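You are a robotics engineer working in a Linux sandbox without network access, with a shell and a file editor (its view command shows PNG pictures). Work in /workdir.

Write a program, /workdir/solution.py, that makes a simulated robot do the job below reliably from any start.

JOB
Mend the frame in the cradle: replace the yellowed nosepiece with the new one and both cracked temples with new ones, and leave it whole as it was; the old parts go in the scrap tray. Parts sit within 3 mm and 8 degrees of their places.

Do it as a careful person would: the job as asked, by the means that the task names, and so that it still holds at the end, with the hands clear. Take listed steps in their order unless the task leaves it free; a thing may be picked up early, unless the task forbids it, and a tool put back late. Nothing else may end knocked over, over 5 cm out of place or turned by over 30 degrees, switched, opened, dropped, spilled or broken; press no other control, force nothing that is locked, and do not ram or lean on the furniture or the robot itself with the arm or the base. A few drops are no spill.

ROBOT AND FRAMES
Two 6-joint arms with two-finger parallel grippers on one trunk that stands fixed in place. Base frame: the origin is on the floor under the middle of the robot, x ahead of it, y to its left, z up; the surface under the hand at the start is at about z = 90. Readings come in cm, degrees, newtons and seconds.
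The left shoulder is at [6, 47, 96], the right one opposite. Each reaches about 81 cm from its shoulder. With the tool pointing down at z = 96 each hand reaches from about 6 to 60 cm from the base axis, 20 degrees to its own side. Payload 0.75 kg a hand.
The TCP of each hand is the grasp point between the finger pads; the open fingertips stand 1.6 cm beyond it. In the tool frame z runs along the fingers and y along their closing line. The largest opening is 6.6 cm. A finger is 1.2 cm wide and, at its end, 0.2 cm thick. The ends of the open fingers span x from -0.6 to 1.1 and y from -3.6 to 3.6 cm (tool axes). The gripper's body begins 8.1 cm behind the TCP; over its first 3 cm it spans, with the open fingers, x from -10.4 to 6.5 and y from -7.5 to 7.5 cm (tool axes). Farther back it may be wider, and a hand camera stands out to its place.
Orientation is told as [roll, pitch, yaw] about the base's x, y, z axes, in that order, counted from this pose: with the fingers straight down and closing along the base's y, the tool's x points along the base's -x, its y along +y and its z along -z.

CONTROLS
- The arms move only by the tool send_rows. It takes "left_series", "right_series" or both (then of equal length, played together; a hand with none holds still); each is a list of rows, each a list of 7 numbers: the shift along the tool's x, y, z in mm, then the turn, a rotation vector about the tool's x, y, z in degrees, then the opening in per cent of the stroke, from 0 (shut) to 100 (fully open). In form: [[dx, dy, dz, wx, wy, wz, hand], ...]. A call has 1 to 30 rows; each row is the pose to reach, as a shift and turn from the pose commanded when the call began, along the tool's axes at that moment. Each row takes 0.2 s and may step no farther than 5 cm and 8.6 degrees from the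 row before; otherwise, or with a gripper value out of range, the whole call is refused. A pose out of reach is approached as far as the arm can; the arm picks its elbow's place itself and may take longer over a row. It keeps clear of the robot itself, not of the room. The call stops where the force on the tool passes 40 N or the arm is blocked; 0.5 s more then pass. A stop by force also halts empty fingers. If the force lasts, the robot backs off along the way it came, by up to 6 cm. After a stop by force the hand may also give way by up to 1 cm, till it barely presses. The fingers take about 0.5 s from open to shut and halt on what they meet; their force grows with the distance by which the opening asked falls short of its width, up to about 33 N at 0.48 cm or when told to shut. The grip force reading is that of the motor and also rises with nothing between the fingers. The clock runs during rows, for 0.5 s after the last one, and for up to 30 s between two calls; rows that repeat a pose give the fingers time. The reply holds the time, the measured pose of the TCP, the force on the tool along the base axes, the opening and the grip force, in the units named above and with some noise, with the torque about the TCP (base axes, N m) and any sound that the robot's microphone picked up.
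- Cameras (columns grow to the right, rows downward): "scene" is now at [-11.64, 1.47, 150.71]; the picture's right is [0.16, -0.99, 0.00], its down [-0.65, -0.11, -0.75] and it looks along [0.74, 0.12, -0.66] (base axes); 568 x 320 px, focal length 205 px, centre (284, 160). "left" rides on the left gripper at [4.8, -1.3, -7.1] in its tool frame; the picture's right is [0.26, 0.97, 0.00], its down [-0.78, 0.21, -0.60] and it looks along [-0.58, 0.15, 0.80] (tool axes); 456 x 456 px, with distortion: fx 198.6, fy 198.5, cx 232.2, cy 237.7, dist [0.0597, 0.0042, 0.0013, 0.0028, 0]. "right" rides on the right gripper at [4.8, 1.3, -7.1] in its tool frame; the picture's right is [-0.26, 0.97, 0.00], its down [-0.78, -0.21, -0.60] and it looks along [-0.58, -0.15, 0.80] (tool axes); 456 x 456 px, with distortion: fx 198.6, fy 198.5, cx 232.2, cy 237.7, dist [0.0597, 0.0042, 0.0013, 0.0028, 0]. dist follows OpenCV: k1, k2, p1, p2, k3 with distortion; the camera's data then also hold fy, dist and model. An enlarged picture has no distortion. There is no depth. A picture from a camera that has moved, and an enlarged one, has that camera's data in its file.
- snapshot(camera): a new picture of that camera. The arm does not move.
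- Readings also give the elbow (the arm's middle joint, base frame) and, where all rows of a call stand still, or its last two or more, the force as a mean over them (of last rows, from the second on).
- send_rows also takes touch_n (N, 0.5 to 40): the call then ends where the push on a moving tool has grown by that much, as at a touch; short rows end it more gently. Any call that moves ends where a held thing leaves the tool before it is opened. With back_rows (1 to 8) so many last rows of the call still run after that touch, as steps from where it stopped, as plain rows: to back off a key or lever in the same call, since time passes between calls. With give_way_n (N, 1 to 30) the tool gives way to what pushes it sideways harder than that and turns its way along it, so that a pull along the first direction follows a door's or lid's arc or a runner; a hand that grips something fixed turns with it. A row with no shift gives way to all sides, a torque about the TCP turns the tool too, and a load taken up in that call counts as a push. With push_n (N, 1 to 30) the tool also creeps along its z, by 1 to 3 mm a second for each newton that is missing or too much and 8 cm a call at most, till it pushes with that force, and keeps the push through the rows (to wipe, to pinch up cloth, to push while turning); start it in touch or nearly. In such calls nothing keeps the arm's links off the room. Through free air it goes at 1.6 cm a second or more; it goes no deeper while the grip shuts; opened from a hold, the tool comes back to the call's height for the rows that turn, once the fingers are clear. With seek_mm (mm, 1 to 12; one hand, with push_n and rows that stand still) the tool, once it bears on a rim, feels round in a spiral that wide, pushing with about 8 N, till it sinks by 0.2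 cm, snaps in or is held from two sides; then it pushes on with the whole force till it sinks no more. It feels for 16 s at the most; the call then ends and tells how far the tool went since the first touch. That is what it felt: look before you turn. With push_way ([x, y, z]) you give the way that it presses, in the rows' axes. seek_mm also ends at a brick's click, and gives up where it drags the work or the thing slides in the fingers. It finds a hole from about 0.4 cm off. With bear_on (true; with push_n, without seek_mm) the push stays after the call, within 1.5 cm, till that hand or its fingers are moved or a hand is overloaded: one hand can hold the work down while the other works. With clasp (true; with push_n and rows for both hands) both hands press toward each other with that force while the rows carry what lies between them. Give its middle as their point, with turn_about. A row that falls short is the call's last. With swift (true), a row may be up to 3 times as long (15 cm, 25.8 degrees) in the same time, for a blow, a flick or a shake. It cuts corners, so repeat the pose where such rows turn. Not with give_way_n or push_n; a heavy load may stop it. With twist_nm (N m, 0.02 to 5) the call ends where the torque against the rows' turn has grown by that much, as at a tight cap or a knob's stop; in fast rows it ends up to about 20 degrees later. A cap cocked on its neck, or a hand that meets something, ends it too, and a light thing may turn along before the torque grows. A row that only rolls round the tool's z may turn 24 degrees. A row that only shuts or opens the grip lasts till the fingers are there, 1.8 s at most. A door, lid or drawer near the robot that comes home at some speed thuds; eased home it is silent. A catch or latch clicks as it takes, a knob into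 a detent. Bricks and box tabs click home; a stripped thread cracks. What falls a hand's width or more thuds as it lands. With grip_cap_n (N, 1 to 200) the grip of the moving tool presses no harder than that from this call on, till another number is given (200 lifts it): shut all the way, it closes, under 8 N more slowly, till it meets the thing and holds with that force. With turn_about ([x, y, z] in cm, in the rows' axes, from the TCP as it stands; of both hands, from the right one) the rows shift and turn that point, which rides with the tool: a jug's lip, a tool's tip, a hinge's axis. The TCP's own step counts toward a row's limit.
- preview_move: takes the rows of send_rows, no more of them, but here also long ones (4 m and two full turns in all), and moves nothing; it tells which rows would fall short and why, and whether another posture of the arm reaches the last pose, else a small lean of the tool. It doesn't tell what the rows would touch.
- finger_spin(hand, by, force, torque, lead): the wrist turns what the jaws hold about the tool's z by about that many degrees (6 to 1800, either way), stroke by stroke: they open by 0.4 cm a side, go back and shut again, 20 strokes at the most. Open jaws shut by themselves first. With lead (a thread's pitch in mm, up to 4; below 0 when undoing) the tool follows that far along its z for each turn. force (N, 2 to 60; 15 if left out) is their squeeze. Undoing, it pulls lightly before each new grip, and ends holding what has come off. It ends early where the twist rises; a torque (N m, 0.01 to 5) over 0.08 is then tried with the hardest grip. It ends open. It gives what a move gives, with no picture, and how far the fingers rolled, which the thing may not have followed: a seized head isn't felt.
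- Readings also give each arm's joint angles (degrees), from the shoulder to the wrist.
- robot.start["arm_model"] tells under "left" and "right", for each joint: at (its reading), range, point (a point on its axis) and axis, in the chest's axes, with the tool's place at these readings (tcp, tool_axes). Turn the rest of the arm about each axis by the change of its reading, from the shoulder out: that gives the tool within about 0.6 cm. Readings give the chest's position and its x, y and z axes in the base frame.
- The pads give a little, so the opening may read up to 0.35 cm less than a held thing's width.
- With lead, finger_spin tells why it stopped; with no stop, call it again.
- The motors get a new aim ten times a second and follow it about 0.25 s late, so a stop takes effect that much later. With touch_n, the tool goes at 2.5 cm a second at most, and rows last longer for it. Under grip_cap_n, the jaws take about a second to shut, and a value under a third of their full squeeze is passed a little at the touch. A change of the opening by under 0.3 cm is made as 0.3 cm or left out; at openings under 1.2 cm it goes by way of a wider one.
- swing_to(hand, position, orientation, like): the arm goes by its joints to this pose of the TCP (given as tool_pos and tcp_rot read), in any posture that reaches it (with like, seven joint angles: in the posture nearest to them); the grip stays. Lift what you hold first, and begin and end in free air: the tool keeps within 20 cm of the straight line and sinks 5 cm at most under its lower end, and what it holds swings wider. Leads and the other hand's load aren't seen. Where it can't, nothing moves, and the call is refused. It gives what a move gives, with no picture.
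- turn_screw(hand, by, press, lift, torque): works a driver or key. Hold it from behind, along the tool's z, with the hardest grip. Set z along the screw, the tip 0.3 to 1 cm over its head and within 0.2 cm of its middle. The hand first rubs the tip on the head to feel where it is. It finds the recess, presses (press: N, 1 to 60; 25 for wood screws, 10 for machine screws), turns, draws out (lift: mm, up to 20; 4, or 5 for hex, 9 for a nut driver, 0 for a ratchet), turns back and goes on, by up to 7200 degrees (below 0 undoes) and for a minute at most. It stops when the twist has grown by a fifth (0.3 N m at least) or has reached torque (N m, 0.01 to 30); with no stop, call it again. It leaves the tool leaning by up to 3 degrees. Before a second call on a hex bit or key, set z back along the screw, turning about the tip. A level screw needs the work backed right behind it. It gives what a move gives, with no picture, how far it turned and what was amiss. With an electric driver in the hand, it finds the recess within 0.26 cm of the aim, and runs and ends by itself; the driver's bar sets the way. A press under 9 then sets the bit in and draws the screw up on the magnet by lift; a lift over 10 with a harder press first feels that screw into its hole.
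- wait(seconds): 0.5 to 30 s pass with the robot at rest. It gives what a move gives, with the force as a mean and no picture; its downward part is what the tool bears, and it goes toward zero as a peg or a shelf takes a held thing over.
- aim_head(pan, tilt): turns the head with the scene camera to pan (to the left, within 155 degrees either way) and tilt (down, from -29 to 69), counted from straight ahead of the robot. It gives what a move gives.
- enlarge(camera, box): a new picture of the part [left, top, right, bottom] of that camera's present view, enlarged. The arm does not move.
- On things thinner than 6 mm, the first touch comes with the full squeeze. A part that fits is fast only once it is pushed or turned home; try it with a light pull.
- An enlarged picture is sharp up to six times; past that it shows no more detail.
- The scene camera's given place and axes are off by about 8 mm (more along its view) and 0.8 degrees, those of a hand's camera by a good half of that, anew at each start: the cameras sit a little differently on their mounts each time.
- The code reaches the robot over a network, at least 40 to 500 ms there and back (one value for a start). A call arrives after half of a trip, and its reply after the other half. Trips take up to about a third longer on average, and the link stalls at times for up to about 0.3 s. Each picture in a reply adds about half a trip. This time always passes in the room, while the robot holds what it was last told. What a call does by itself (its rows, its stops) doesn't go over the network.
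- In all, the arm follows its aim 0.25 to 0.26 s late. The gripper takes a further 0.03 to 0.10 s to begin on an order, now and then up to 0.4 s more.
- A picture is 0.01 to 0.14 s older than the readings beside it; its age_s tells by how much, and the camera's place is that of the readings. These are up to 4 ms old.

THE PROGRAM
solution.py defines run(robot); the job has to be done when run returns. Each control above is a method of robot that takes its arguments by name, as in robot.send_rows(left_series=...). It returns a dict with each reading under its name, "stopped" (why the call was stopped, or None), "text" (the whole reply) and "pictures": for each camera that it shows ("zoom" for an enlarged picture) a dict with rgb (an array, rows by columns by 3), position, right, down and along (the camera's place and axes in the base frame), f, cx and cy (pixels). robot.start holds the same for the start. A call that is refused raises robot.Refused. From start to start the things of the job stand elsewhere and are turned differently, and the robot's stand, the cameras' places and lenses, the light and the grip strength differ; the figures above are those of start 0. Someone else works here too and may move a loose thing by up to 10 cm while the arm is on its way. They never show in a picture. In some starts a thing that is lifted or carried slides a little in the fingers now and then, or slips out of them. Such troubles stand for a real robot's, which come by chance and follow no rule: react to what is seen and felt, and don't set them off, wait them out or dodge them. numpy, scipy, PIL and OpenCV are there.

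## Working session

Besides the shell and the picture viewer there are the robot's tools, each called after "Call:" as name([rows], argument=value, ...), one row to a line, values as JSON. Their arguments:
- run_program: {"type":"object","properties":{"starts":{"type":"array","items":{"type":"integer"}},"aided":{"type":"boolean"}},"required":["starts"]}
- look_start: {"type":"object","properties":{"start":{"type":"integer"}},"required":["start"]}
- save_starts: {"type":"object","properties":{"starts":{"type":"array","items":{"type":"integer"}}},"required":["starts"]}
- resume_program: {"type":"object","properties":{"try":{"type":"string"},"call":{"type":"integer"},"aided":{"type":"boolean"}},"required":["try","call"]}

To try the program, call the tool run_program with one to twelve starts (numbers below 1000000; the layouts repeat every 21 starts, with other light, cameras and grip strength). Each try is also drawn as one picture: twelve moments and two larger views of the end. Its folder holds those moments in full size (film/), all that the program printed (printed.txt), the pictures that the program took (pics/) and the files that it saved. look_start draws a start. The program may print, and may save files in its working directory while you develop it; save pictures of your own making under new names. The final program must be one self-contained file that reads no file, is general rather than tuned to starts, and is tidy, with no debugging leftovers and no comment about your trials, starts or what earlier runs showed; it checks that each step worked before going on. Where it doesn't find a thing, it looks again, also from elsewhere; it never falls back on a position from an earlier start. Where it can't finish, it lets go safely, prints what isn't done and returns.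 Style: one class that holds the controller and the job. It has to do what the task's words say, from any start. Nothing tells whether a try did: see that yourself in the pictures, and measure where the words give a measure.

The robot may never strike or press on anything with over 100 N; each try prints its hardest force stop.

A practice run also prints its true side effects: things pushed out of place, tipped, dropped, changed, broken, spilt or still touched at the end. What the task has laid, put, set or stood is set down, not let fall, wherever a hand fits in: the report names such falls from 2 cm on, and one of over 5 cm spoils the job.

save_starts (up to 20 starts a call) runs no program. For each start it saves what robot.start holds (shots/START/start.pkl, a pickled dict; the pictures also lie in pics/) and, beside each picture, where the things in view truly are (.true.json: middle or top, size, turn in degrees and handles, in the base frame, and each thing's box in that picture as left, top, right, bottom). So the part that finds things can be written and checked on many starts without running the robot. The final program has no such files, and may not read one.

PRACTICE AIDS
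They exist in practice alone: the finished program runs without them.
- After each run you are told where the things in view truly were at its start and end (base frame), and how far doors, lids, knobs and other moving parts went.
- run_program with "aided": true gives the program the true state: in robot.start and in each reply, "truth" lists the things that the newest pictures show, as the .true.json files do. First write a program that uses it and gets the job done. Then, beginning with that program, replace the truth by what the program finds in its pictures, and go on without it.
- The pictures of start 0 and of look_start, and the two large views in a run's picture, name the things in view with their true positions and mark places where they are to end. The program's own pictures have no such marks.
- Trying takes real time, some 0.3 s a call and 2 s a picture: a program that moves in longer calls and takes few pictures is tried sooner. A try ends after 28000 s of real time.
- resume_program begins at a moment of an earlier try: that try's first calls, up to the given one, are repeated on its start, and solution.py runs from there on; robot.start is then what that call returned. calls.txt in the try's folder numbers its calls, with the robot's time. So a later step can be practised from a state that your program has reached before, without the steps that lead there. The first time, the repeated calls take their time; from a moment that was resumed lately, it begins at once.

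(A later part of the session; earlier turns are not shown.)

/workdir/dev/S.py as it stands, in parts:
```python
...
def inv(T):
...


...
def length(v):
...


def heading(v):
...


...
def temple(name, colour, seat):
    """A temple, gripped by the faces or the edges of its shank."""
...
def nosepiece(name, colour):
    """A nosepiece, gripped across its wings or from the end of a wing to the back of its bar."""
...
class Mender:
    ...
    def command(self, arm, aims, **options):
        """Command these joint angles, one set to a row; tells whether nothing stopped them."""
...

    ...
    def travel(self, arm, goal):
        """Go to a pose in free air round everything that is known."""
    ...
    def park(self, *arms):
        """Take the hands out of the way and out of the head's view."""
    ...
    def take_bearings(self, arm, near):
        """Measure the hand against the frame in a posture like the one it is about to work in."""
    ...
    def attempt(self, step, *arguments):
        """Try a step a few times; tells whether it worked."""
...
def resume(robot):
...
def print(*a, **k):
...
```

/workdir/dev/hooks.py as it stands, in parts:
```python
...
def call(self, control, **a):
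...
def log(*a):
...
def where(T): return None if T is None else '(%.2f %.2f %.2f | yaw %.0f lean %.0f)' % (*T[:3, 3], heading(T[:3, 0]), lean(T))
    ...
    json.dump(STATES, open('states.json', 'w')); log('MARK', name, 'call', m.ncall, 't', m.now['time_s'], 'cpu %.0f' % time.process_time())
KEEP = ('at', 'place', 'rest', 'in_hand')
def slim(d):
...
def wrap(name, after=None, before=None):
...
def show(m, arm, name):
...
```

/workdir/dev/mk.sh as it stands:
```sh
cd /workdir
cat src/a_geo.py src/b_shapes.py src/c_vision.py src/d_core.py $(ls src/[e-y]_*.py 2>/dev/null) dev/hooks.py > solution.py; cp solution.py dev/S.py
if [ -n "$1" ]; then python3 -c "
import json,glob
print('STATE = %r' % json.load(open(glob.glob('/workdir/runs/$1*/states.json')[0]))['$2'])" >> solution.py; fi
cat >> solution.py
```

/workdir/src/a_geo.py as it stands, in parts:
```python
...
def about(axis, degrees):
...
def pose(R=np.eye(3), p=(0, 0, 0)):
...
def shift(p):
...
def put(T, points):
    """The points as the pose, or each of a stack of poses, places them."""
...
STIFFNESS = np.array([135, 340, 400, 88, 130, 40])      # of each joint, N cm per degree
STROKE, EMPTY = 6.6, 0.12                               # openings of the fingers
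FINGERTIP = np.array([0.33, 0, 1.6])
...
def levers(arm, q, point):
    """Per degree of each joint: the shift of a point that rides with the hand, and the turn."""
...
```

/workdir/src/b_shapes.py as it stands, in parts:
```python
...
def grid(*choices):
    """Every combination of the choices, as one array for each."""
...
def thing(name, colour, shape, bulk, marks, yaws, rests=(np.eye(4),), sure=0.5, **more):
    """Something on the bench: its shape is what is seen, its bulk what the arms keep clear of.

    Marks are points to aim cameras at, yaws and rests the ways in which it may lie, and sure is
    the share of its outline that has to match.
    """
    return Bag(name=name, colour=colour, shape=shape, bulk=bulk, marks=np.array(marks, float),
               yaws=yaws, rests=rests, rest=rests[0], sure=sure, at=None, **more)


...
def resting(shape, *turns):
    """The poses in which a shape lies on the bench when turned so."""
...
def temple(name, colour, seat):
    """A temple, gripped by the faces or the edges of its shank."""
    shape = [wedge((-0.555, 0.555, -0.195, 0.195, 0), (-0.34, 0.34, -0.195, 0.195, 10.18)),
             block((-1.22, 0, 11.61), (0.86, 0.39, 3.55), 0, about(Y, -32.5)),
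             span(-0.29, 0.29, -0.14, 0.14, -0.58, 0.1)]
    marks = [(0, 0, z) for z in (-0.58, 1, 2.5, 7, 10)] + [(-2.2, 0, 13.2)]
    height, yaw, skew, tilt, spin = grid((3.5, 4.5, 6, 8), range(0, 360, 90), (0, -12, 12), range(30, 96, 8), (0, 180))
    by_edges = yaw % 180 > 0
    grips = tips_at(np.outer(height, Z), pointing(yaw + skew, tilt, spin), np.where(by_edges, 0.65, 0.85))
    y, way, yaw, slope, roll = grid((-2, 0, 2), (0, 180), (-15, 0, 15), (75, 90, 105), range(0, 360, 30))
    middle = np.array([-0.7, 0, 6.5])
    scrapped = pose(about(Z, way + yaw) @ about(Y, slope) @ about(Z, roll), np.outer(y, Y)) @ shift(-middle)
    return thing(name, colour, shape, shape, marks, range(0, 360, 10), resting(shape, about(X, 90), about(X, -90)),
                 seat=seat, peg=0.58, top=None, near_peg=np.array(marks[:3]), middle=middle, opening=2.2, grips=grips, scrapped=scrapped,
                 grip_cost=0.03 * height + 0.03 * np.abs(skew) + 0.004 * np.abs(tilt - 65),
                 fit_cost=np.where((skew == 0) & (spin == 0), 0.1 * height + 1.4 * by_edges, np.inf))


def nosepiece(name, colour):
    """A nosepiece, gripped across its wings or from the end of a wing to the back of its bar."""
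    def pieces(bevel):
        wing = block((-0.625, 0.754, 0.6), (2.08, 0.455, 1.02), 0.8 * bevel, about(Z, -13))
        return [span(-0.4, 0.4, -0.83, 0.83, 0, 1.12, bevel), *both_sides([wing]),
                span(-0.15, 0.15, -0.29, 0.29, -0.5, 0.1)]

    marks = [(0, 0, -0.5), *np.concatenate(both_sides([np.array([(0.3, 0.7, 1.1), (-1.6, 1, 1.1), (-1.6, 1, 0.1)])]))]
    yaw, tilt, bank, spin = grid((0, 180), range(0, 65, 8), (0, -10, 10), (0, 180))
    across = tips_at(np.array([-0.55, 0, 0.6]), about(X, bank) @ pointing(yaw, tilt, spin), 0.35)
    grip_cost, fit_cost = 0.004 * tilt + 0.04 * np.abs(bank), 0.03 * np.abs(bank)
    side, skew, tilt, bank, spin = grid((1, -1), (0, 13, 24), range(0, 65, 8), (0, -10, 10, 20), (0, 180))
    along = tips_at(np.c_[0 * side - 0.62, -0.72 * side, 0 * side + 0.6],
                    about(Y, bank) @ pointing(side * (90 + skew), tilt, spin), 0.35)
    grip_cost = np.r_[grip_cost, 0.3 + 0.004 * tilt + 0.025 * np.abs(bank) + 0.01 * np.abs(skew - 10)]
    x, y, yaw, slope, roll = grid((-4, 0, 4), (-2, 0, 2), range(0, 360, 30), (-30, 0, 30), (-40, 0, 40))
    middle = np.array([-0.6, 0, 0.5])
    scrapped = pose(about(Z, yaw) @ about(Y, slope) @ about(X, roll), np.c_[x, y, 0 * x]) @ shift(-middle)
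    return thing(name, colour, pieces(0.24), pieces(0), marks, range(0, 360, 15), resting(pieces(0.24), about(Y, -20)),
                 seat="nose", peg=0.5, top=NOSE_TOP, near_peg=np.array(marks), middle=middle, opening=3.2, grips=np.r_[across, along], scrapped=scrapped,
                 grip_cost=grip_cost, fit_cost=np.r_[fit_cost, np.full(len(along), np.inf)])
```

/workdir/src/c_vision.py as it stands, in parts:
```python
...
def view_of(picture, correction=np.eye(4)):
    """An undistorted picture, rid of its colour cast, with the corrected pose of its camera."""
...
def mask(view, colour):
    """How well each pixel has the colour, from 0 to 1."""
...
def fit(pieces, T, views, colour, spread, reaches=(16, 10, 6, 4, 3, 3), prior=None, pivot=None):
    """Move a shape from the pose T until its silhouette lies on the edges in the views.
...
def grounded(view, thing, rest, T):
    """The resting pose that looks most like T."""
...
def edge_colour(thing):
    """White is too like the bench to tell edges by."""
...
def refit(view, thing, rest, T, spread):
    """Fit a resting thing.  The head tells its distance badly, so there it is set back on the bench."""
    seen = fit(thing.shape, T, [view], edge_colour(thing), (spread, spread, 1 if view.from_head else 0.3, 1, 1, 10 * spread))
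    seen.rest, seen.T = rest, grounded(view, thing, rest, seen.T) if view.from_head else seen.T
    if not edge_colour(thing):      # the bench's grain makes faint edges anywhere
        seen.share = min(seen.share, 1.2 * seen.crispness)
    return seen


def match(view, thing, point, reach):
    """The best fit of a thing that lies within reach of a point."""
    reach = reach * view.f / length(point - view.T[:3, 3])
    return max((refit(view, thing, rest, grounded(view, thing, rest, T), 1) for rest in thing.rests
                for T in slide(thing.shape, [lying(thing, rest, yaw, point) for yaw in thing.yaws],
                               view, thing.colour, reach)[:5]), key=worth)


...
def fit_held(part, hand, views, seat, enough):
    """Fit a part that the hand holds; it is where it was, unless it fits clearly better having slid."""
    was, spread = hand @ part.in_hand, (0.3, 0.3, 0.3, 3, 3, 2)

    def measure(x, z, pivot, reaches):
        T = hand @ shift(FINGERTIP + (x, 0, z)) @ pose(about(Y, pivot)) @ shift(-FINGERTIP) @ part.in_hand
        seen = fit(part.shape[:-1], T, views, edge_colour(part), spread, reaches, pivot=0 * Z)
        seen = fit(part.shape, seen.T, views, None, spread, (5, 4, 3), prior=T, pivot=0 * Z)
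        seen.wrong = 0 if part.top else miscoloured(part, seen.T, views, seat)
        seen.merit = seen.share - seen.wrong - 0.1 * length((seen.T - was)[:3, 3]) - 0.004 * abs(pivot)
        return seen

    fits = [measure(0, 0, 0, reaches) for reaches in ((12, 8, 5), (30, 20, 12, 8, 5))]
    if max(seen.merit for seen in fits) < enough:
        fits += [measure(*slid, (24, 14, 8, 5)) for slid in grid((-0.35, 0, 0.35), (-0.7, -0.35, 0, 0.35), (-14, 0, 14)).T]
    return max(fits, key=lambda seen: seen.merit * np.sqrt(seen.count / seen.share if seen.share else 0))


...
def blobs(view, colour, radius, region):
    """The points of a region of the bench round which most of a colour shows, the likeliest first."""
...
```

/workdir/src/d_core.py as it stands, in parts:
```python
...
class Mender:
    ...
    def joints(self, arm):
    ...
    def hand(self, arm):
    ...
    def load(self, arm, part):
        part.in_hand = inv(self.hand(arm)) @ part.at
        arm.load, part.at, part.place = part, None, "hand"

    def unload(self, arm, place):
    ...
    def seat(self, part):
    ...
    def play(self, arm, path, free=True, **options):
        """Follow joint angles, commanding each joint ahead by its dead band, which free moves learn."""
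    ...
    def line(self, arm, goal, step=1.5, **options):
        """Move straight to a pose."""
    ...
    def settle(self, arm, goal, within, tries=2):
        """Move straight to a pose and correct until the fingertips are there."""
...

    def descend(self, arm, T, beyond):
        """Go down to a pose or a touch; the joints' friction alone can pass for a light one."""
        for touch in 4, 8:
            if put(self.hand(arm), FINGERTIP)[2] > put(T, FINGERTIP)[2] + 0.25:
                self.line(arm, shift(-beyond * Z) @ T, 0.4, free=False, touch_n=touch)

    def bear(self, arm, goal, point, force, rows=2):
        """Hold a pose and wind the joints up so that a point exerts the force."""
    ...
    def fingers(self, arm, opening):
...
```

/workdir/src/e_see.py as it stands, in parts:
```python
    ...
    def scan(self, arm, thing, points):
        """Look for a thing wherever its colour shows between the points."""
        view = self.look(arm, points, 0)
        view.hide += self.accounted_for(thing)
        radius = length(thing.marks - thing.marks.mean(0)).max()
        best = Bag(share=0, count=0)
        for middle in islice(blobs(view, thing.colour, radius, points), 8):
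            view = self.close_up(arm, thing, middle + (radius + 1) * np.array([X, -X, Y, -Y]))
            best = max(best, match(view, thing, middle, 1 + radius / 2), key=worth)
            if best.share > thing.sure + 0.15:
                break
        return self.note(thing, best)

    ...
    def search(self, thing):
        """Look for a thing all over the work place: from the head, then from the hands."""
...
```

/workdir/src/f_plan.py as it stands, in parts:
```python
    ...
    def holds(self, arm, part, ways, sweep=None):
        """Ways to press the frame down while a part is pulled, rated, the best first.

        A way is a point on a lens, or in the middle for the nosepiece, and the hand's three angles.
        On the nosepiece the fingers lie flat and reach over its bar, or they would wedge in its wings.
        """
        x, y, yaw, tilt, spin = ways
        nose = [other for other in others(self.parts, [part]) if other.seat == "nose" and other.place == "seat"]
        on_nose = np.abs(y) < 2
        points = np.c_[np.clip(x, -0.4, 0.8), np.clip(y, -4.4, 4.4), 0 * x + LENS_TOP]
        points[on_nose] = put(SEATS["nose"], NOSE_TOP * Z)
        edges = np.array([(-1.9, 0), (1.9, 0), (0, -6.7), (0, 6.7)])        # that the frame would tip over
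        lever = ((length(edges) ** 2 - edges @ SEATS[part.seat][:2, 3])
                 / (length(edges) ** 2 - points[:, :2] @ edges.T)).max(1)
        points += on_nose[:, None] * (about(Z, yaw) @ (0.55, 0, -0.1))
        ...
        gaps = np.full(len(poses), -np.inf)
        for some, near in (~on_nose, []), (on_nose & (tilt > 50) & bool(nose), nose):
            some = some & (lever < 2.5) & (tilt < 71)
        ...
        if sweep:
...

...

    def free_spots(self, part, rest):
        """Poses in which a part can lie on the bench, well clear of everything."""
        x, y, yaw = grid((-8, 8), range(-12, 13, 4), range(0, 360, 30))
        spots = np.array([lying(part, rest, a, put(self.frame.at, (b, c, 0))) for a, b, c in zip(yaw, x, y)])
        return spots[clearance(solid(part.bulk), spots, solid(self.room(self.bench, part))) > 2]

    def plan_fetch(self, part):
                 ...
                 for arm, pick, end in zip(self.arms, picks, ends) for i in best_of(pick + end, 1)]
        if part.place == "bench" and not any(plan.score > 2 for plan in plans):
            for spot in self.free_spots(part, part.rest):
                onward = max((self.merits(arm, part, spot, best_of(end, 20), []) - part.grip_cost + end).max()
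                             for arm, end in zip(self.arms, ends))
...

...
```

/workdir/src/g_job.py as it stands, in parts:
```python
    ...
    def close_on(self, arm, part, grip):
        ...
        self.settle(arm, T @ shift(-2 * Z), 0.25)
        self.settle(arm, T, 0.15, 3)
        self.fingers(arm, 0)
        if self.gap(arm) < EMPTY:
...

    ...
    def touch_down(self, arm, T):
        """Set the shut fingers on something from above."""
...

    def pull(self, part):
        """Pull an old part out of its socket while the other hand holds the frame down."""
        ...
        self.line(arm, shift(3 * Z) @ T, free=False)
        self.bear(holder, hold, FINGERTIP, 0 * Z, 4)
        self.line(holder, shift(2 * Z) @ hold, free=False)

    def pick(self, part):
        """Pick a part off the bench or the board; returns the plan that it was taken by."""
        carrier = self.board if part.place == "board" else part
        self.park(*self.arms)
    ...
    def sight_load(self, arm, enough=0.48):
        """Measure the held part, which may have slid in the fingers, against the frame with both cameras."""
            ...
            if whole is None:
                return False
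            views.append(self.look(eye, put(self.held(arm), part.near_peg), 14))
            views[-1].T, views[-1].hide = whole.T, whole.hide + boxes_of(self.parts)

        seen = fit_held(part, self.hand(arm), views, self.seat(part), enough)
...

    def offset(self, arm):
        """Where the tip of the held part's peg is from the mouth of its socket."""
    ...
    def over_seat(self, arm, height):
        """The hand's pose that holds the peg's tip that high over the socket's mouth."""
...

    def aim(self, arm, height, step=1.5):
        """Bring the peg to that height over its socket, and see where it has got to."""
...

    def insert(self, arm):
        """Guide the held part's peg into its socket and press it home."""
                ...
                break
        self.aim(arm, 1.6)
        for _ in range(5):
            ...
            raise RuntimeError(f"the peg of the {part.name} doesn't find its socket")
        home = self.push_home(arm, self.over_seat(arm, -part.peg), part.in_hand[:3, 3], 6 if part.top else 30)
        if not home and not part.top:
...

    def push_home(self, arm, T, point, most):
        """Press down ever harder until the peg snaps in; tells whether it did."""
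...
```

Call:
resume_program(try="029_start71", call=50)

```text
start 71: the program ran to its end; ended at 84 s after 8 calls; force stops 0; side effects: mend left old is still touched; picture: runs/033_start71/film.png
truly, at the start (base frame, cm): glasses front middle [40.0, 9.0, 91.8], turned -90.0 degrees; new temple middle [42.3, -7.7, 97.9], turned -79.0 degrees; new temple middle [43.2, -12.4, 97.9], turned -79.0 degrees; yellowed nosepiece middle [40.2, 9.0, 92.6], turned -90.0 degrees; cracked temple middle [39.9, 15.4, 98.9], turned -90.0 degrees; cracked temple middle [39.9, 2.7, 98.9], turned -90.0 degrees; scrap tray top [39.5, 27.5, 90.4], turned -90.0 degrees; scrap tray middle [39.5, 27.5, 91.7], turned -90.0 degrees; optical screwdriver middle [54.7, 27.4, 90.5], turned -84.0 degrees; black glasses case lid middle [57.0, 46.0, 94.6], turned to -0.0 degrees (shut 0.0, open 105.0); glasses case middle [57.0, 46.0, 91.4], turned -90.0 degrees; nose pad pliers middle [64.7, 18.1, 90.5], turned 80.0 degrees; right bench top drawer middle [41.6, 8.0, 77.3], slid to -0.0 (shut 0.0, open 29.0); nose pad pliers arm middle [66.7, 17.4, 90.5], turned to -0.0 degrees (shut 0.0, open 25.0); spares board middle [39.3, -10.7, 91.7], turned -79.0 degrees
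truly, at the end (base frame, cm): glasses front middle [40.0, 8.9, 91.8], turned -89.0 degrees; new nosepiece middle [47.4, 13.5, 90.6], turned -134.0 degrees; new temple middle [42.3, -7.7, 97.9], turned -79.0 degrees; new temple middle [43.2, -12.4, 97.9], turned -79.0 degrees; yellowed nosepiece middle [40.1, 8.9, 92.6], turned -89.0 degrees; cracked temple middle [39.7, 15.3, 102.0], turned -90.0 degrees; cracked temple middle [39.9, 2.6, 98.9], turned -89.0 degrees; scrap tray top [39.5, 27.5, 90.4], turned -90.0 degrees; scrap tray middle [39.5, 27.5, 91.7], turned -90.0 degrees; right bench top drawer middle [41.6, 8.0, 77.3], slid to -0.0 (shut 0.0, open 29.0); optical screwdriver middle [54.7, 27.4, 90.5], turned -84.0 degrees; spares board middle [39.3, -10.7, 91.7], turned -79.0 degrees; blue round glasses left temple middle [55.4, -4.5, 92.9], turned to 0.0 degrees (shut 85.0, open 0.0); nose pad pliers middle [64.7, 18.1, 90.5], turned 80.0 degrees; nose pad pliers arm middle [66.7, 17.4, 90.5], turned to -0.0 degrees (shut 0.0, open 25.0); job tray middle [62.0, -4.0, 92.1], turned 0.0 degrees
truly, parts that move: black glasses case lid turns from 0 (shut) to 105 (open) degrees: -0 at the start, -0 to -0 on the way, -0 at the end; right bench top drawer slides from 0 (shut) to 290 (open) mm: -0 at the start, -0 to -0 on the way, -0 at the end; nose pad pliers arm turns from 0 (shut) to 25 (open) degrees: -0 at the start, -0 to -0 on the way, -0 at the end; blue round glasses left temple turns from 85 (shut) to 0 (open) degrees: 0 at the start, 0 to 0 on the way, 0 at the end
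start [0.1, 0.08, 0.17, 0.42, 0.27, 0.06]
opened [0.22, 0.14, 0.13, 0.24, 0.04, 0.02]
```

```bash
cd /workdir/dev && cat > u3.py <<'E'
from lay import *
from scipy.spatial import ConvexHull, Delaunay
for part in nosepiece('n','white'), temple('t','blue','left'):
  for kind in 'bulk','shape':
    P=getattr(part,kind); pts=np.concatenate(P); H=ConvexHull(pts)
    r=np.random.default_rng(0).uniform(pts.min(0),pts.max(0),(300000,3)); ins=np.any([Delaunay(p).find_simplex(r)>=0 for p in P],0); com=r[ins].mean(0)
    print(part.name,kind,'com',com)
    # basins by descent of the height of the COM
    N=np.random.default_rng(1).normal(size=(1500,3)); N/=length(N)[:,None]; V=pts[H.vertices]-com
    h=lambda n:(n@V.T).max(-1); rg=np.random.default_rng(2)
    for s in np.geomspace(.04,.001,900):
        M=N+s*rg.normal(size=N.shape); M/=length(M)[:,None]; b=h(M)<h(N); N[b]=M[b]
    out=[]
    for n in N:
        for o in out:
            if o[0]@n>.995: o[1]+=1; break
        else: out.append([n,1])
    for n,c in sorted(out,key=lambda o:-o[1])[:12]:
        if c>10:
            up=-n; print('  up',up,'share %.2f'%(c/len(N)),'com h %.2f'%h(n),'origin z %.2f'%-(pts@up).min(),'pitch %.0f roll %.0f'%(np.degrees(np.arcsin(-up[0])),np.degrees(np.arctan2(up[1],up[2]))))
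    if part.name=='t': break
E
python3 u3.py
```

```text
n bulk com [-0.43 -0.    0.55]
  up [ 0.01  0.   -1.  ] share 0.27 com h 0.57 origin z 1.12 pitch -0 roll 180
  up [0.36 0.   0.93] share 0.17 com h 0.88 origin z 0.52 pitch -21 roll 0
  up [-1. -0.  0.] share 0.16 com h 0.87 origin z 0.44 pitch 90 roll -72
  up [-0.19  0.98 -0.  ] share 0.11 com h 0.97 origin z 0.89 pitch 11 roll 90
  up [-0.19 -0.98 -0.  ] share 0.10 com h 0.97 origin z 0.89 pitch 11 roll -90
  up [ 1. -0.  0.] share 0.09 com h 1.26 origin z 1.69 pitch -90 roll -52
  up [-0.09  0.65  0.75] share 0.05 com h 1.03 origin z 0.58 pitch 5 roll 41
  up [-0.09 -0.65  0.75] share 0.05 com h 1.04 origin z 0.58 pitch 5 roll -41
n shape com [-0.42 -0.    0.55]
  up [ 0.01  0.   -1.  ] share 0.28 com h 0.57 origin z 1.13 pitch -1 roll 180
  up [0.4  0.   0.91] share 0.18 com h 0.85 origin z 0.52 pitch -24 roll 0
  up [-1. -0. -0.] share 0.16 com h 0.83 origin z 0.41 pitch 90 roll -162
  up [-0.21  0.98 -0.  ] share 0.08 com h 0.94 origin z 0.85 pitch 12 roll 90
  up [-0.21 -0.98  0.  ] share 0.08 com h 0.95 origin z 0.85 pitch 12 roll -90
  up [ 1. -0. -0.] share 0.07 com h 1.23 origin z 1.65 pitch -90 roll -145
  up [-0.14  0.76  0.64] share 0.06 com h 0.97 origin z 0.56 pitch 8 roll 50
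  up [-0.14 -0.76  0.64] share 0.05 com h 0.98 origin z 0.56 pitch 8 roll -50
  up [-0.18  0.91  0.38] share 0.01 com h 0.98 origin z 0.70 pitch 11 roll 68
  up [-0.18 -0.91  0.38] share 0.01 com h 0.99 origin z 0.70 pitch 11 roll -68
  up [-0.2   0.9  -0.37] share 0.01 com h 1.00 origin z 1.12 pitch 12 roll 112
  up [-0.2  -0.91 -0.37] share 0.01 com h 1.00 origin z 1.12 pitch 12 roll -112
t bulk com [-0.3  -0.    6.28]
  up [-0.  1. -0.] share 0.23 com h 0.19 origin z 0.20 pitch 0 roll 90
  up [-0. -1. -0.] share 0.22 com h 0.20 origin z 0.20 pitch 0 roll -90
  up [-1.   -0.   -0.02] share 0.05 com h 0.72 origin z 0.56 pitch 89 roll -180
  up [ 0.98 -0.09  0.15] share 0.05 com h 1.22 origin z 0.56 pitch -80 roll -31
  up [-0.22 -0.97 -0.  ] share 0.03 com h 0.35 origin z 0.31 pitch 13 roll -90
  up [-0.27  0.96 -0.01] share 0.02 com h 0.38 origin z 0.34 pitch 16 roll 90
  up [-0.72  0.69 -0.02] share 0.02 com h 0.65 origin z 0.54 pitch 46 roll 91
  up [-0.46 -0.89 -0.01] share 0.02 com h 0.50 origin z 0.43 pitch 27 roll -91
  up [ 0.3  -0.95  0.05] share 0.02 com h 0.55 origin z 0.35 pitch -17 roll -87
  up [-0.63 -0.77 -0.01] share 0.02 com h 0.61 origin z 0.50 pitch 39 roll -91
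  up [-0.97 -0.23 -0.02] share 0.02 com h 0.74 origin z 0.58 pitch 77 roll -95
  up [-0.8  -0.6  -0.02] share 0.02 com h 0.69 origin z 0.56 pitch 53 roll -92
```

```bash
cd /workdir/dev && cat > u4.py <<'E'
from lay import *
import sys
def load(f):
    d=pickle.load(open(f,'rb')); d['views']=[Bag(**{**v,'image':cv2.imdecode(v['image'],1).astype('f4')}) for v in d['views']]; return d
for run in '029_start69','029_start74','029_start80':
  last=None
  for f in sorted(glob.glob(f'/workdir/runs/{run}/held*.pkl')):
    d=load(f)
    if 'temple' not in d['name']: continue
    sq=lambda T:(heading((inv(T)@d['hand'])[:3,1])+45)%90-45
    print(run,f[-7:-4],d['name'][4:9],'yaw vs pads before %.1f after %.1f'%(sq(d['hand']@d['in_hand']),sq(d['T']))) if d['name']!=last or 0 else print('   %.1f'%sq(d['T']),end='')
    last=d['name']
  print()
E
python3 u4.py
```

```text
029_start69 227 right yaw vs pads before 0.6 after 0.2
   -5.1   -5.5   -5.3   -5.5   -5.2   -5.5   -5.5   -5.5029_start69 298 left  yaw vs pads before 0.2 after -5.5
   -5.8   -5.6   -5.7   -5.8   -6.3   -5.7   -5.8   -5.8   -6.3   -5.5   -5.6   -5.5   -5.5
029_start74 230 left  yaw vs pads before 0.2 after -1.6
   -1.4   -1.6   -1.5   -1.7   -1.4029_start74 282 right yaw vs pads before -0.5 after -0.3
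   -0.4   -0.4   -0.5   -0.4   7.5
029_start80 224 left  yaw vs pads before 0.0 after -4.1
   -4.9   -4.9   -4.8   -5.1029_start80 276 right yaw vs pads before 0.1 after 0.3
   0.2   0.2   0.5   0.3
```

```bash
cd /workdir && cp -r src dev/src_029 && python3 - <<'E'
import re
def sub(f,a,b,n=1):
    s=open(f).read(); assert s.count(a)>=1,(f,a); assert n==0 or s.count(a)==n,(f,a,s.count(a)); open(f,'w').write(s.replace(a,b))
A,B,C,D,Ee,F,G=['src/'+n for n in ('a_geo.py','b_shapes.py','c_vision.py','d_core.py','e_see.py','f_plan.py','g_job.py')]
sub(A,'STROKE, EMPTY = 6.6, 0.12 ','SHOULDER_JOINT, WRIST_JOINTS = np.array([(0, 1, 0, 0, 0, 0), (0, 0, 0, 1, 1, 0)])\nSTROKE, EMPTY = 6.6, 0.12 ')
# ---- shapes
sub(B,'''yaws=yaws, rests=rests, rest=rests[0], sure=sure, at=None, **more)''','''yaws=yaws, rests=rests, rest=rests[0], sure=sure, at=None, handled=False, not_at=[], **more)''')
sub(B,'''    yaw, tilt, bank, spin = grid((0, 180), range(0, 65, 8), (0, -10, 10), (0, 180))
    across''','''    yaw, tilt, bank, spin = grid((0, 180), (*range(0, 65, 8), 120, 135, 150), (0, -10, 10), (0, 180))
    across''')
sub(B,'''0.004 * tilt + 0.04 * np.abs(bank), 0.03 * np.abs(bank)''','''0.004 * tilt + 0.04 * np.abs(bank), np.where(tilt < 90, 0.03 * np.abs(bank), np.inf)''')
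sub(B,'''    return thing(name, colour, pieces(0.24), pieces(0), marks, range(0, 360, 15), resting(pieces(0.24), about(Y, -20)),
''','''    rests = resting(pieces(0.12), *(about(Y, pitch) @ about(X, roll) for pitch, roll in (
        (-20, 0), (90, 0), (5, 41), (5, -41), (11, 90), (11, -90), (-90, 0), (0, 180))))
    return thing(name, colour, pieces(0.24), pieces(0), marks, range(0, 360, 15), rests,
''')
sub(B,'''resting(shape, about(X, 90), about(X, -90)),
''','''resting(shape, about(X, 90), about(X, -90)), handled=True,
''') if 0 else None
# ---- vision
sub(C,'''    seen = fit(thing.shape, T, [view], edge_colour(thing), (spread, spread, 1 if view.from_head else 0.3, 1, 1, 10 * spread))
''','''    twist = 0.05 if getattr(thing, "place", None) == "board" else 10 * spread
    seen = fit(thing.shape, T, [view], edge_colour(thing), (spread, spread, 1 if view.from_head else 0.3, 1, 1, twist))
''')
sub(C,'''    """The best fit of a thing that lies within reach of a point."""
    reach = reach * view.f / length(point - view.T[:3, 3])
    return max((refit(view, thing, rest, grounded(view, thing, rest, T), 1) for rest in thing.rests
''','''    """The best fit of a thing that lies within reach of a point; once handled, it may rest in any way."""
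    reach = reach * view.f / length(point - view.T[:3, 3])
    return max((refit(view, thing, rest, grounded(view, thing, rest, T), 1) for rest in thing.rests[:None if thing.handled else 1]
''')
sub(C,'''    """Fit a part that the hand holds; it is where it was, unless it fits clearly better having slid."""
    was, spread = hand @ part.in_hand, (0.3, 0.3, 0.3, 3, 3, 2)
''','''    """Fit a part that the hand holds; it is where it was, unless it fits clearly better having slid.

    The pads keep a temple from twisting, which is better than its glossy faces would show.
    """
    was, spread = hand @ part.in_hand, (0.3, 0.3, 0.3, 3, 3, 2 if part.top else 0.02)
''')
# ---- core
sub(D,'''        part.in_hand = inv(self.hand(arm)) @ part.at
        arm.load, part.at, part.place = part, None, "hand"
''','''        """Count a part as held; a temple squares up between the pads."""
        part.in_hand = inv(self.hand(arm)) @ part.at
        if not part.top:
            part.in_hand = part.in_hand @ pose(about(Z, (heading(part.in_hand[1]) + 45) % 90 - 45))
        arm.load, part.at, part.place, part.handled, part.not_at = part, None, "hand", True, []
''')
sub(D,'''    def descend(self, arm, T, beyond):''','''    def reach_with(self, arm, joints, point, goal):
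        """The change of some joints that takes a point of the hand nearest to the goal, and their levers."""
        here = put(self.hand(arm), point)
        lever = levers(arm, self.joints(arm), here)[:3] * joints
        return np.linalg.solve(lever.T @ lever + 0.001 * np.eye(6), lever.T @ (goal - here)), lever

    def trim(self, arm, point, goal, later=0):
        """Correct with the wrist alone, since the big joints move in jerks; tells by how much.

        What the joints in later can do is left for them.
        """
        misses = []
        for _ in range(4):
            change, lever = self.reach_with(arm, WRIST_JOINTS + later, point, goal)
            misses.append(length(lever @ (change * WRIST_JOINTS)))
            if misses[-1] > 0.05:
                self.play(arm, [self.joints(arm) + change * WRIST_JOINTS])
        return misses[0]

    def descend(self, arm, T, beyond):''')
# ---- see
sub(Ee,'''        for middle in islice(blobs(view, thing.colour, radius, points), 8):
''','''        for middle in islice(blobs(view, thing.colour, radius, points), 8):
            if arm is None and any(length(middle - place) < 2 for place in thing.not_at):
                continue
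''')
sub(Ee,'''                return False
        self.search(thing)
''','''                return False
        thing.not_at.append(points.mean(0))
        self.search(thing)
''')
# ---- plan
sub(F,'''        On the nosepiece the fingers lie flat and reach over its bar, or they would wedge in its wings.
''','''        On the nosepiece the fingers lie flat and reach over its bar, or they would wedge in its wings;
        on a lens they stand on a corner, since it clings to their edge.
''')
sub(F,'''        for some, near in (~on_nose, []), (on_nose''','''        for some, near in (~on_nose & (np.abs(poses[:, 2, 0]) > 0.5), []), (on_nose''')
sub(F,'''    def free_spots(self, part, rest):
        """Poses in which a part can lie on the bench, well clear of everything."""
        x, y, yaw = grid((-8, 8), range(-12, 13, 4), range(0, 360, 30))
''','''    def free_spots(self, part, rest):
        """Poses in which a part can lie on the bench, well clear of everything."""
        x, y, yaw = grid((-8, 8), range(-12, 13, 4), range(0, 360, 30))
''')
sub(F,'''        if part.place == "bench" and not any(plan.score > 2 for plan in plans):
            for spot in self.free_spots(part, part.rest):
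''','''        for rest, good_enough in zip(part.rests, (2, -np.inf)):
            if part.place != "bench" or any(plan.score > good_enough for plan in plans):
                break
            for spot in self.free_spots(part, rest):
''')
# ---- job
sub(G,'''        self.settle(arm, T, 0.15, 3)
''','''        self.settle(arm, T, 0.2, 3)
        self.trim(arm, FINGERTIP, put(T, FINGERTIP))
''')
sub(G,'''        self.bear(holder, hold, FINGERTIP, 0 * Z, 4)
        self.line(holder, shift(2 * Z) @ hold, free=False)
''','''        self.bear(holder, hold, FINGERTIP, 0 * Z, 4)
        if not self.lift_off(holder, hold):
            self.touch_down(holder, hold)
            self.fingers(holder, 1.3)
            self.lift_off(holder, hold)
''')
sub(G,'''    def pull(self, part):''','''    def lift_off(self, arm, T):
        """Lift the fingertips off the frame; tells whether it stayed behind, and so moved in the hand's picture."""
        def blue():
            return mask(view_of(self.call("snapshot", camera=arm.name)["pictures"][arm.name]), "blue")

        before = blue()
        self.line(arm, shift(2 * Z) @ T, free=False)
        after = blue()
        self.iou = np.minimum(before, after).sum() / (np.maximum(before, after).sum() + 1)  #DEV
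        return np.minimum(before, after).sum() <= 0.55 * np.maximum(before, after).sum()

    def pull(self, part):''')
s=open(G).read()
a=s.index('    def aim(self, arm, height'); b=s.index('    def insert(self')
s=s[:a]+'''    def sight_peg(self, arm):
        """See where the held part's peg has got to; returns its tip in the hand's axes."""
        if not self.sight_load(arm) and not self.sight_load(arm, 0.7):
            raise RuntimeError(f"the {arm.load.name} isn't seen well in the hand")
        return put(arm.load.in_hand, -arm.load.peg * Z)

    def enter(self, arm, aside):
        """Line the peg up with the wrist and lower it with the shoulder alone; tells whether it went in."""
        goal, tip = put(self.seat(arm.load), (*aside, -0.45)), put(arm.load.in_hand, -arm.load.peg * Z)
        self.line(arm, self.over_seat(arm, 0.65))
        self.trim(arm, tip, goal, SHOULDER_JOINT)
        for _ in range(3):
            tip = self.sight_peg(arm)
            if self.trim(arm, tip, goal, SHOULDER_JOINT) < 0.12:
                break
        q = self.joints(arm)
        self.play(arm, np.linspace(q, q + self.reach_with(arm, SHOULDER_JOINT, tip, goal)[0], 5)[1:], free=False)
        self.sight_peg(arm)
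        return self.offset(arm)[2] < -0.1 and length(self.offset(arm)[:2]) < 0.3

'''+s[b:]
a=s.index('        self.aim(arm, 1.6)'); b=s.index('        home = self.push_home(arm, self.over_seat')
s=s[:a]+'''        self.line(arm, self.over_seat(arm, 1.6))
        self.sight_peg(arm)
        if not any(self.enter(arm, aside) for aside in ((0, 0), (0, 0), (0, 0.08), (0, -0.08), (0.08, 0), (-0.08, 0))):
            raise RuntimeError(f"the peg of the {part.name} doesn't find its socket")
'''+s[b:]
open(G,'w').write(s)
H='dev/hooks.py'
sub(H,"KEEP = ('at', 'place', 'rest', 'in_hand')","KEEP = ('at', 'place', 'rest', 'in_hand', 'handled')")
open(H,'a').write('''wrap('lift_off', lambda m, r, a, T: log('  lift off', m.ncall, r, 'iou %.2f' % m.iou))
wrap('trim', lambda m, r, a, p, g, later=0: log('  trim', m.ncall, '%.2f' % r, '->', put(m.hand(a), p) - g))
wrap('enter', lambda m, r, a, aside: log('  enter', m.ncall, r))
''')
E
bash dev/mk.sh </dev/null; cat dev/r2.py; cd dev; (timeout 560 python3 r2.py 0 2 6 > a.txt 2>&1 & timeout 560 python3 r2.py 8 12 17 > b.txt 2>&1; wait); cat a.txt b.txt | cut -c1-170
```

```text
from fake import *
import time
for L in map(int,sys.argv[1:]):
  for off in ((0,0),(.7,.5)):
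    for gone in ((),(0,),(0,1)):
        m=layout(L,gone,off); p=m.old[len(gone)]; t=time.time(); O=shift(-m.frame.at[:3,3])
        try: q=m.plan_pull(p); print(L,off,p.seat,q.arm.name,describe(O@p.at@p.grips[q.grip]),'hold',describe(O@q.hold),'lv %.1f tight %.1f sc %.1f  %.0fs'%(q.lever,q.gap,q.score,time.time()-t),flush=True)
        except RuntimeError as e: print(L,off,e)
0 (0, 0) left left (0.8 5.8 8.2 | -90 62 0) hold (0.6 4.1 1.9 | 8 56 3) lv 1.2 tight 1.2 sc 1.4  6s
0 (0, 0) right left (0.8 -6.9 10.2 | -90 62 0) hold (0.5 -3.8 1.9 | 16 61 1) lv 1.3 tight 1.1 sc 1.1  6s
0 (0, 0) nose left (0.1 0.6 2.6 | -103 24 180) hold (0.1 -3.1 1.7 | 32 45 -138) lv 1.8 tight 1.4 sc 0.8  7s
0 (0.7, 0.5) left left (0.8 5.8 8.2 | -90 62 0) hold (0.6 3.9 1.9 | 5 58 -3) lv 1.2 tight 1.3 sc 1.4  6s
0 (0.7, 0.5) right left (0.8 -6.9 10.2 | -90 62 0) hold (0.5 -3.8 1.9 | 16 61 1) lv 1.3 tight 1.1 sc 1.1  6s
0 (0.7, 0.5) nose left (0.1 0.5 2.6 | -103 32 180) hold (0.5 -3.1 1.8 | 28 51 11) lv 1.9 tight 1.5 sc 0.8  6s
2 (0, 0) left left (0.8 5.8 5.7 | -90 62 0) hold (1.3 0.5 3.7 | 38 67 -10) lv 1.9 tight 1.6 sc 0.6  3s
2 (0, 0) right left (0.8 -6.9 10.2 | -90 62 180) hold (0.2 -2.7 1.9 | 32 61 5) lv 1.4 tight 1.1 sc 1.0  4s
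2 (0, 0) nose left (0.1 0.0 2.6 | 180 24 0) hold (0.1 -3.8 1.7 | 37 54 -131) lv 2.2 tight 1.2 sc 0.5  4s
2 (0.7, 0.5) left left (0.8 5.8 6.7 | -90 62 0) hold (1.3 0.5 3.7 | 37 67 -9) lv 1.9 tight 1.6 sc 0.4  3s
2 (0.7, 0.5) right left (0.8 -6.9 10.2 | -90 62 180) hold (0.3 -3.1 1.9 | 29 61 -1) lv 1.3 tight 1.1 sc 1.0  4s
2 (0.7, 0.5) nose left (0.2 0.7 2.5 | 0 0 -77) hold (0.1 -2.6 1.8 | 71 56 -27) lv 1.8 tight 1.1 sc 0.5  3s
6 (0, 0) left left (0.8 5.8 5.7 | -90 62 0) hold (1.3 0.5 3.7 | 41 69 -8) lv 1.9 tight 1.4 sc 0.1  2s
6 (0, 0) right left (0.8 -7.0 10.3 | -90 70 -0) hold (0.4 -3.1 1.9 | 29 61 -3) lv 1.3 tight 1.1 sc 0.8  3s
6 (0, 0) nose left (0.2 0.7 2.5 | -103 8 180) hold (-0.2 -3.3 1.9 | 31 60 2) lv 2.0 tight 1.5 sc 0.5  3s
6 (0.7, 0.5) left left (0.8 5.8 5.6 | -90 54 0) hold (1.5 0.2 3.5 | 49 65 -111) lv 1.9 tight 0.7 sc -1.6  2s
6 (0.7, 0.5) right left (0.8 -6.9 8.2 | -90 62 0) hold (-0.0 -3.5 1.9 | 30 62 6) lv 1.6 tight 1.1 sc 0.6  3s
6 (0.7, 0.5) nose left (0.2 0.6 2.6 | -103 16 180) hold (0.2 -2.9 1.9 | 32 61 8) lv 1.8 tight 1.3 sc 0.3  3s
8 (0, 0) left left (0.8 5.7 8.3 | -90 70 -0) hold (0.6 4.4 1.9 | 18 61 4) lv 1.2 tight 1.2 sc 1.3  4s
8 (0, 0) right left (0.8 -6.9 10.2 | -90 62 180) hold (0.3 -3.0 1.9 | 19 62 25) lv 1.4 tight 1.3 sc 1.2  6s
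8 (0, 0) nose left (0.2 0.6 2.6 | -103 16 0) hold (0.3 -2.8 1.8 | 47 43 -171) lv 1.8 tight 1.4 sc 0.8  5s
8 (0.7, 0.5) left left (0.8 5.8 5.7 | -90 62 0) hold (1.4 -0.0 3.3 | 19 50 85) lv 1.9 tight 2.0 sc 1.2  4s
8 (0.7, 0.5) right left (0.8 -6.9 10.2 | -90 62 180) hold (0.3 -3.0 1.9 | 19 62 25) lv 1.4 tight 1.3 sc 1.2  5s
8 (0.7, 0.5) nose left (0.2 0.6 2.6 | -103 16 180) hold (-0.1 -3.2 1.8 | 38 52 -140) lv 1.9 tight 1.6 sc 1.0  6s
12 (0, 0) left left (0.8 5.8 8.2 | -90 62 0) hold (0.6 4.4 1.9 | 10 58 10) lv 1.2 tight 1.2 sc 1.4  6s
12 (0, 0) right left (0.8 -7.0 10.3 | -90 70 -0) hold (0.2 -3.4 1.9 | 20 60 19) lv 1.4 tight 1.1 sc 0.9  6s
12 (0, 0) nose left (0.2 0.5 2.6 | -90 40 180) hold (1.1 -2.3 1.7 | 57 40 37) lv 1.6 tight 1.3 sc 0.8  6s
12 (0.7, 0.5) left left (0.8 5.8 8.2 | -90 62 0) hold (0.6 4.4 1.9 | 10 58 10) lv 1.2 tight 1.2 sc 1.4  6s
12 (0.7, 0.5) right left (0.8 -6.9 10.2 | -90 62 180) hold (0.4 -3.4 1.9 | 18 59 21) lv 1.3 tight 1.1 sc 1.0  5s
12 (0.7, 0.5) nose left (0.2 0.5 2.6 | -90 40 180) hold (0.9 -2.5 1.7 | 54 40 38) lv 1.6 tight 1.4 sc 0.9  6s
17 (0, 0) left left (0.8 5.8 5.7 | -90 62 0) hold (1.5 -0.2 3.4 | 22 56 -101) lv 1.9 tight 2.0 sc 1.2  4s
17 (0, 0) right left (0.8 -6.9 10.2 | -90 62 180) hold (0.3 -3.2 1.9 | 19 61 24) lv 1.4 tight 1.3 sc 1.1  5s
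17 (0, 0) nose left (0.2 0.7 2.5 | -103 8 180) hold (0.4 -2.6 1.8 | 46 52 41) lv 1.6 tight 1.3 sc 0.9  5s
17 (0.7, 0.5) left left (0.8 5.8 5.7 | -90 62 0) hold (1.5 -0.1 3.4 | 25 57 -102) lv 1.9 tight 2.0 sc 1.2  4s
17 (0.7, 0.5) right left (0.8 -6.9 10.2 | -90 62 180) hold (0.3 -3.2 1.9 | 19 61 24) lv 1.4 tight 1.3 sc 1.1  5s
17 (0.7, 0.5) nose left (0.2 0.7 2.5 | -103 8 0) hold (0.4 -2.7 1.8 | 57 48 -159) lv 1.7 tight 1.2 sc 0.7  4s
```

```bash
cd /workdir && bash dev/mk.sh 029_start65 pick237 <<'E'
def test(robot):
    m=resume(robot)
    for p in m.new[1:]: m.attempt(m.put_on,p)
    m.park(*m.arms)
E
```

```text
(no output)
```

Call:
resume_program(try="029_start65", call=237)

```text
start 65: the program ran to its end; ended at 543 s after 108 calls; force stops 0; side effects: none; picture: runs/034_start65/film.png
truly, at the start (base frame, cm): glasses front middle [40.0, 19.0, 91.8], turned -90.0 degrees; new nosepiece middle [47.2, 28.2, 90.6], turned -128.0 degrees; new temple middle [44.5, 2.5, 97.9], turned -82.0 degrees; new temple middle [45.2, -2.2, 97.9], turned -82.0 degrees; yellowed nosepiece middle [40.2, 19.0, 92.6], turned -90.0 degrees; cracked temple middle [39.9, 25.4, 98.9], turned -90.0 degrees; cracked temple middle [39.9, 12.7, 98.9], turned -90.0 degrees; scrap tray top [39.5, 37.5, 90.4], turned -90.0 degrees; scrap tray middle [39.5, 37.5, 91.7], turned -90.0 degrees; optical screwdriver middle [54.7, 37.4, 90.5], turned -84.0 degrees; spares board middle [41.4, -0.3, 91.7], turned -82.0 degrees; right bench top drawer middle [41.6, 18.0, 77.3], slid to -0.0 (shut 0.0, open 29.0); blue round glasses left temple middle [55.4, 5.5, 92.9], turned to 0.0 degrees (shut 85.0, open 0.0); nose pad pliers middle [64.7, 28.1, 90.5],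 turned 80.0 degrees; nose pad pliers arm middle [66.7, 27.4, 90.5], turned to -0.0 degrees (shut 0.0, open 25.0); black glasses case lid middle [57.0, 56.0, 94.6], turned to -0.0 degrees (shut 0.0, open 105.0)
truly, at the end (base frame, cm): glasses front middle [40.0, 19.0, 91.8], turned -90.0 degrees; new nosepiece middle [40.1, 19.0, 92.6], turned -90.0 degrees; new temple middle [39.8, 25.3, 98.9], turned -89.0 degrees; new temple middle [39.8, 12.6, 98.9], turned -90.0 degrees; yellowed nosepiece middle [39.5, 37.5, 91.5], turned -97.0 degrees; cracked temple middle [39.5, 36.7, 90.6], turned -97.0 degrees; cracked temple middle [39.6, 40.1, 90.9], turned -106.0 degrees; scrap tray top [39.6, 37.5, 90.4], turned -90.0 degrees; scrap tray middle [39.6, 37.5, 91.7], turned -90.0 degrees; optical screwdriver middle [54.7, 37.4, 90.5], turned -84.0 degrees; black glasses case lid middle [57.0, 56.0, 94.6], turned to -0.0 degrees (shut 0.0, open 105.0); glasses case middle [57.0, 56.0, 91.4], turned -90.0 degrees
truly, parts that move: right bench top drawer slides from 0 (shut) to 290 (open) mm: -0 at the start, -0 to -0 on the way, -0 at the end; blue round glasses left temple turns from 85 (shut) to 0 (open) degrees: 0 at the start, 0 to 0 on the way, 0 at the end; nose pad pliers arm turns from 0 (shut) to 25 (open) degrees: -0 at the start, -0 to -0 on the way, -0 at the end; black glasses case lid turns from 0 (shut) to 105 (open) degrees: -0 at the start, -0 to -0 on the way, -0 at the end; blue round glasses right temple turns from 85 (shut) to 0 (open) degrees: 0 at the start, 0 to 0 on the way, 0 at the end; right bench third drawer slides from 0 (shut) to 290 (open) mm: 0 at the start, 0 to 0 on the way, 0 at the end; second spray bottle trigger turns from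 0 (shut) to 20 (open) degrees: -0 at the start, -0 to -0 on the way, -0 at the end
```

```bash
cd /workdir && grep -v "  locate\|travel\|FETCH" runs/034_start65/log.txt | cut -c1-140
```

```text
  sight 246 True 0.89 269 w0.17 before [ 0.2  -0.22  2.34] now [ 0.06 -0.07  2.6 ] [ 0.7 -0.2  0. ]
  sight 251 True 0.86 280 w0.17 before [ 0.06 -0.    1.72] now [0.12 0.03 1.49] [ 0.1  0.8 -0.3]
  trim 256 0.30 -> [-0.04  0.06  0.89]
  sight 260 True 0.82 263 w0.17 before [-0.04  0.06  0.44] now [-0.03  0.03  0.47] [ 0.4 -0.7 -0.6]
  trim 261 0.11 -> [ 0.06 -0.08  0.93]
  sight 267 True 0.81 252 w0.19 before [ 0.05 -0.04 -0.43] now [-0.   -0.04 -0.29] [ 0.5  1.9 -1. ]
  enter 267 True
    bear 268 left -3 [0.13 0.03 0.22] [3.5, -3.4, 4.0]
    bear 269 left -6 [0.13 0.04 0.2 ] [2.3, -2.0, 6.3]
   >> 270 heard: snap
    bear 270 left -9 [0.09 0.06 0.14] [1.1, -0.3, 10.1]
    bear 271 left -3 [-0.04  0.02 -0.  ] [0.0, 0.6, 1.2]
  let go 272 new right temple seat (39.93 12.52 92.62 | yaw 0 lean 0) low 92.03
MARK insert273 call 273 t 439.1 cpu 3
  note 276 spares board True 0.95 168 (40.27 -0.56 90.00 | yaw 8 lean 0)
  note 279 spares board True 0.94 181 (40.44 -0.42 89.86 | yaw 9 lean 0)
  note 282 new left temple True 0.60 134 (44.86 2.71 91.50 | yaw 9 lean 0)
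  trim 288 0.13 -> [ 0.18  0.2  -0.35]
  gripped 289 0.34 [ 0.15  0.25 -0.37]
MARK pick290 call 290 t 480.8 cpu 5
  sight 298 True 0.92 274 w0.22 before [-0.18  0.21  1.67] now [-0.45  0.54  1.91] [1.1 0.9 0.1]
  sight 303 True 0.85 330 w0.21 before [-0.03  0.01  1.76] now [ 0.01 -0.02  1.59] [0.2 0.5 0.3]
  trim 308 0.05 -> [ 0.23 -0.2   1.41]
  sight 312 True 0.82 324 w0.21 before [ 0.23 -0.2   0.96] now [ 0.22 -0.2   0.98] [-0.6 -0.7 -0.3]
  trim 316 0.23 -> [ 0.01 -0.13  1.36]
  sight 320 True 0.87 300 w0.22 before [ 0.01 -0.13  0.91] now [-0.05 -0.02  0.9 ] [-0.2 -0.7 -0.3]
  trim 324 0.13 -> [0.22 0.03 1.54]
  sight 328 True 0.86 338 w0.21 before [0.22 0.03 1.09] now [ 0.3  -0.05  1.07] [-0.1 -1.3 -0.7]
  trim 332 0.25 -> [ 0.03 -0.01  1.4 ]
  sight 337 True 0.83 318 w0.13 before [ 0.15 -0.09 -0.51] now [-0.03  0.   -0.48] [ 0.7  0.8 -0.2]
  enter 337 True
    bear 338 left -3 [ 0.02 -0.07  0.1 ] [5.3, -4.2, 4.5]
    bear 339 left -6 [ 0.04 -0.05  0.09] [5.4, -4.6, 7.8]
   >> 340 heard: snap
    bear 340 left -9 [-0.07  0.04  0.  ] [1.0, -0.1, 9.3]
    bear 341 left -3 [-0.05  0.06 -0.01] [-0.8, 1.2, -0.7]
  let go 342 new left temple seat (39.76 25.26 92.47 | yaw 0 lean 1) low 91.89
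MARK insert343 call 343 t 533.8 cpu 8
MARK end call 345 t 543.1 cpu 8
```

```bash
cd /workdir && bash dev/mk.sh 034_start65 pick290 <<'E'
def test(robot):
    m=resume(robot); arm=m.left; part=arm.load
    m.take_bearings(arm, m.over_seat(arm,0)); m.travel(arm, m.over_seat(arm,2.5))
    print('q',m.joints(arm),'slack',arm.slack)
    rng=np.random.default_rng(0); D=[]; q0=m.joints(arm); c=q0+arm.lead
    def go(aims,tag):
        m.command(arm,np.array(aims)); D.append((tag,np.array(aims)-q0,m.joints(arm)-q0,np.array(m.now['left_joint angles']) if 'left_joint angles' in m.now else None))
    for sgn,n in (1,8),(-1,16),(1,16):
        for k in range(n):
            c=c+sgn*0.08*WRIST_JOINTS; go([c],'stair')
    for k in range(30):
        c=np.where(WRIST_JOINTS,q0+rng.uniform(-.7,.7,6),c); go([c],'rand')
    for k in range(20):
        c2=np.where(WRIST_JOINTS,q0+rng.uniform(-.7,.7,6),c); go(np.linspace(c,c2,6)[1:],'slow'); c=c2
    pickle.dump(D,open('fric.pkl','wb')); print([k for k in m.now])
E
```

```text
(no output)
```

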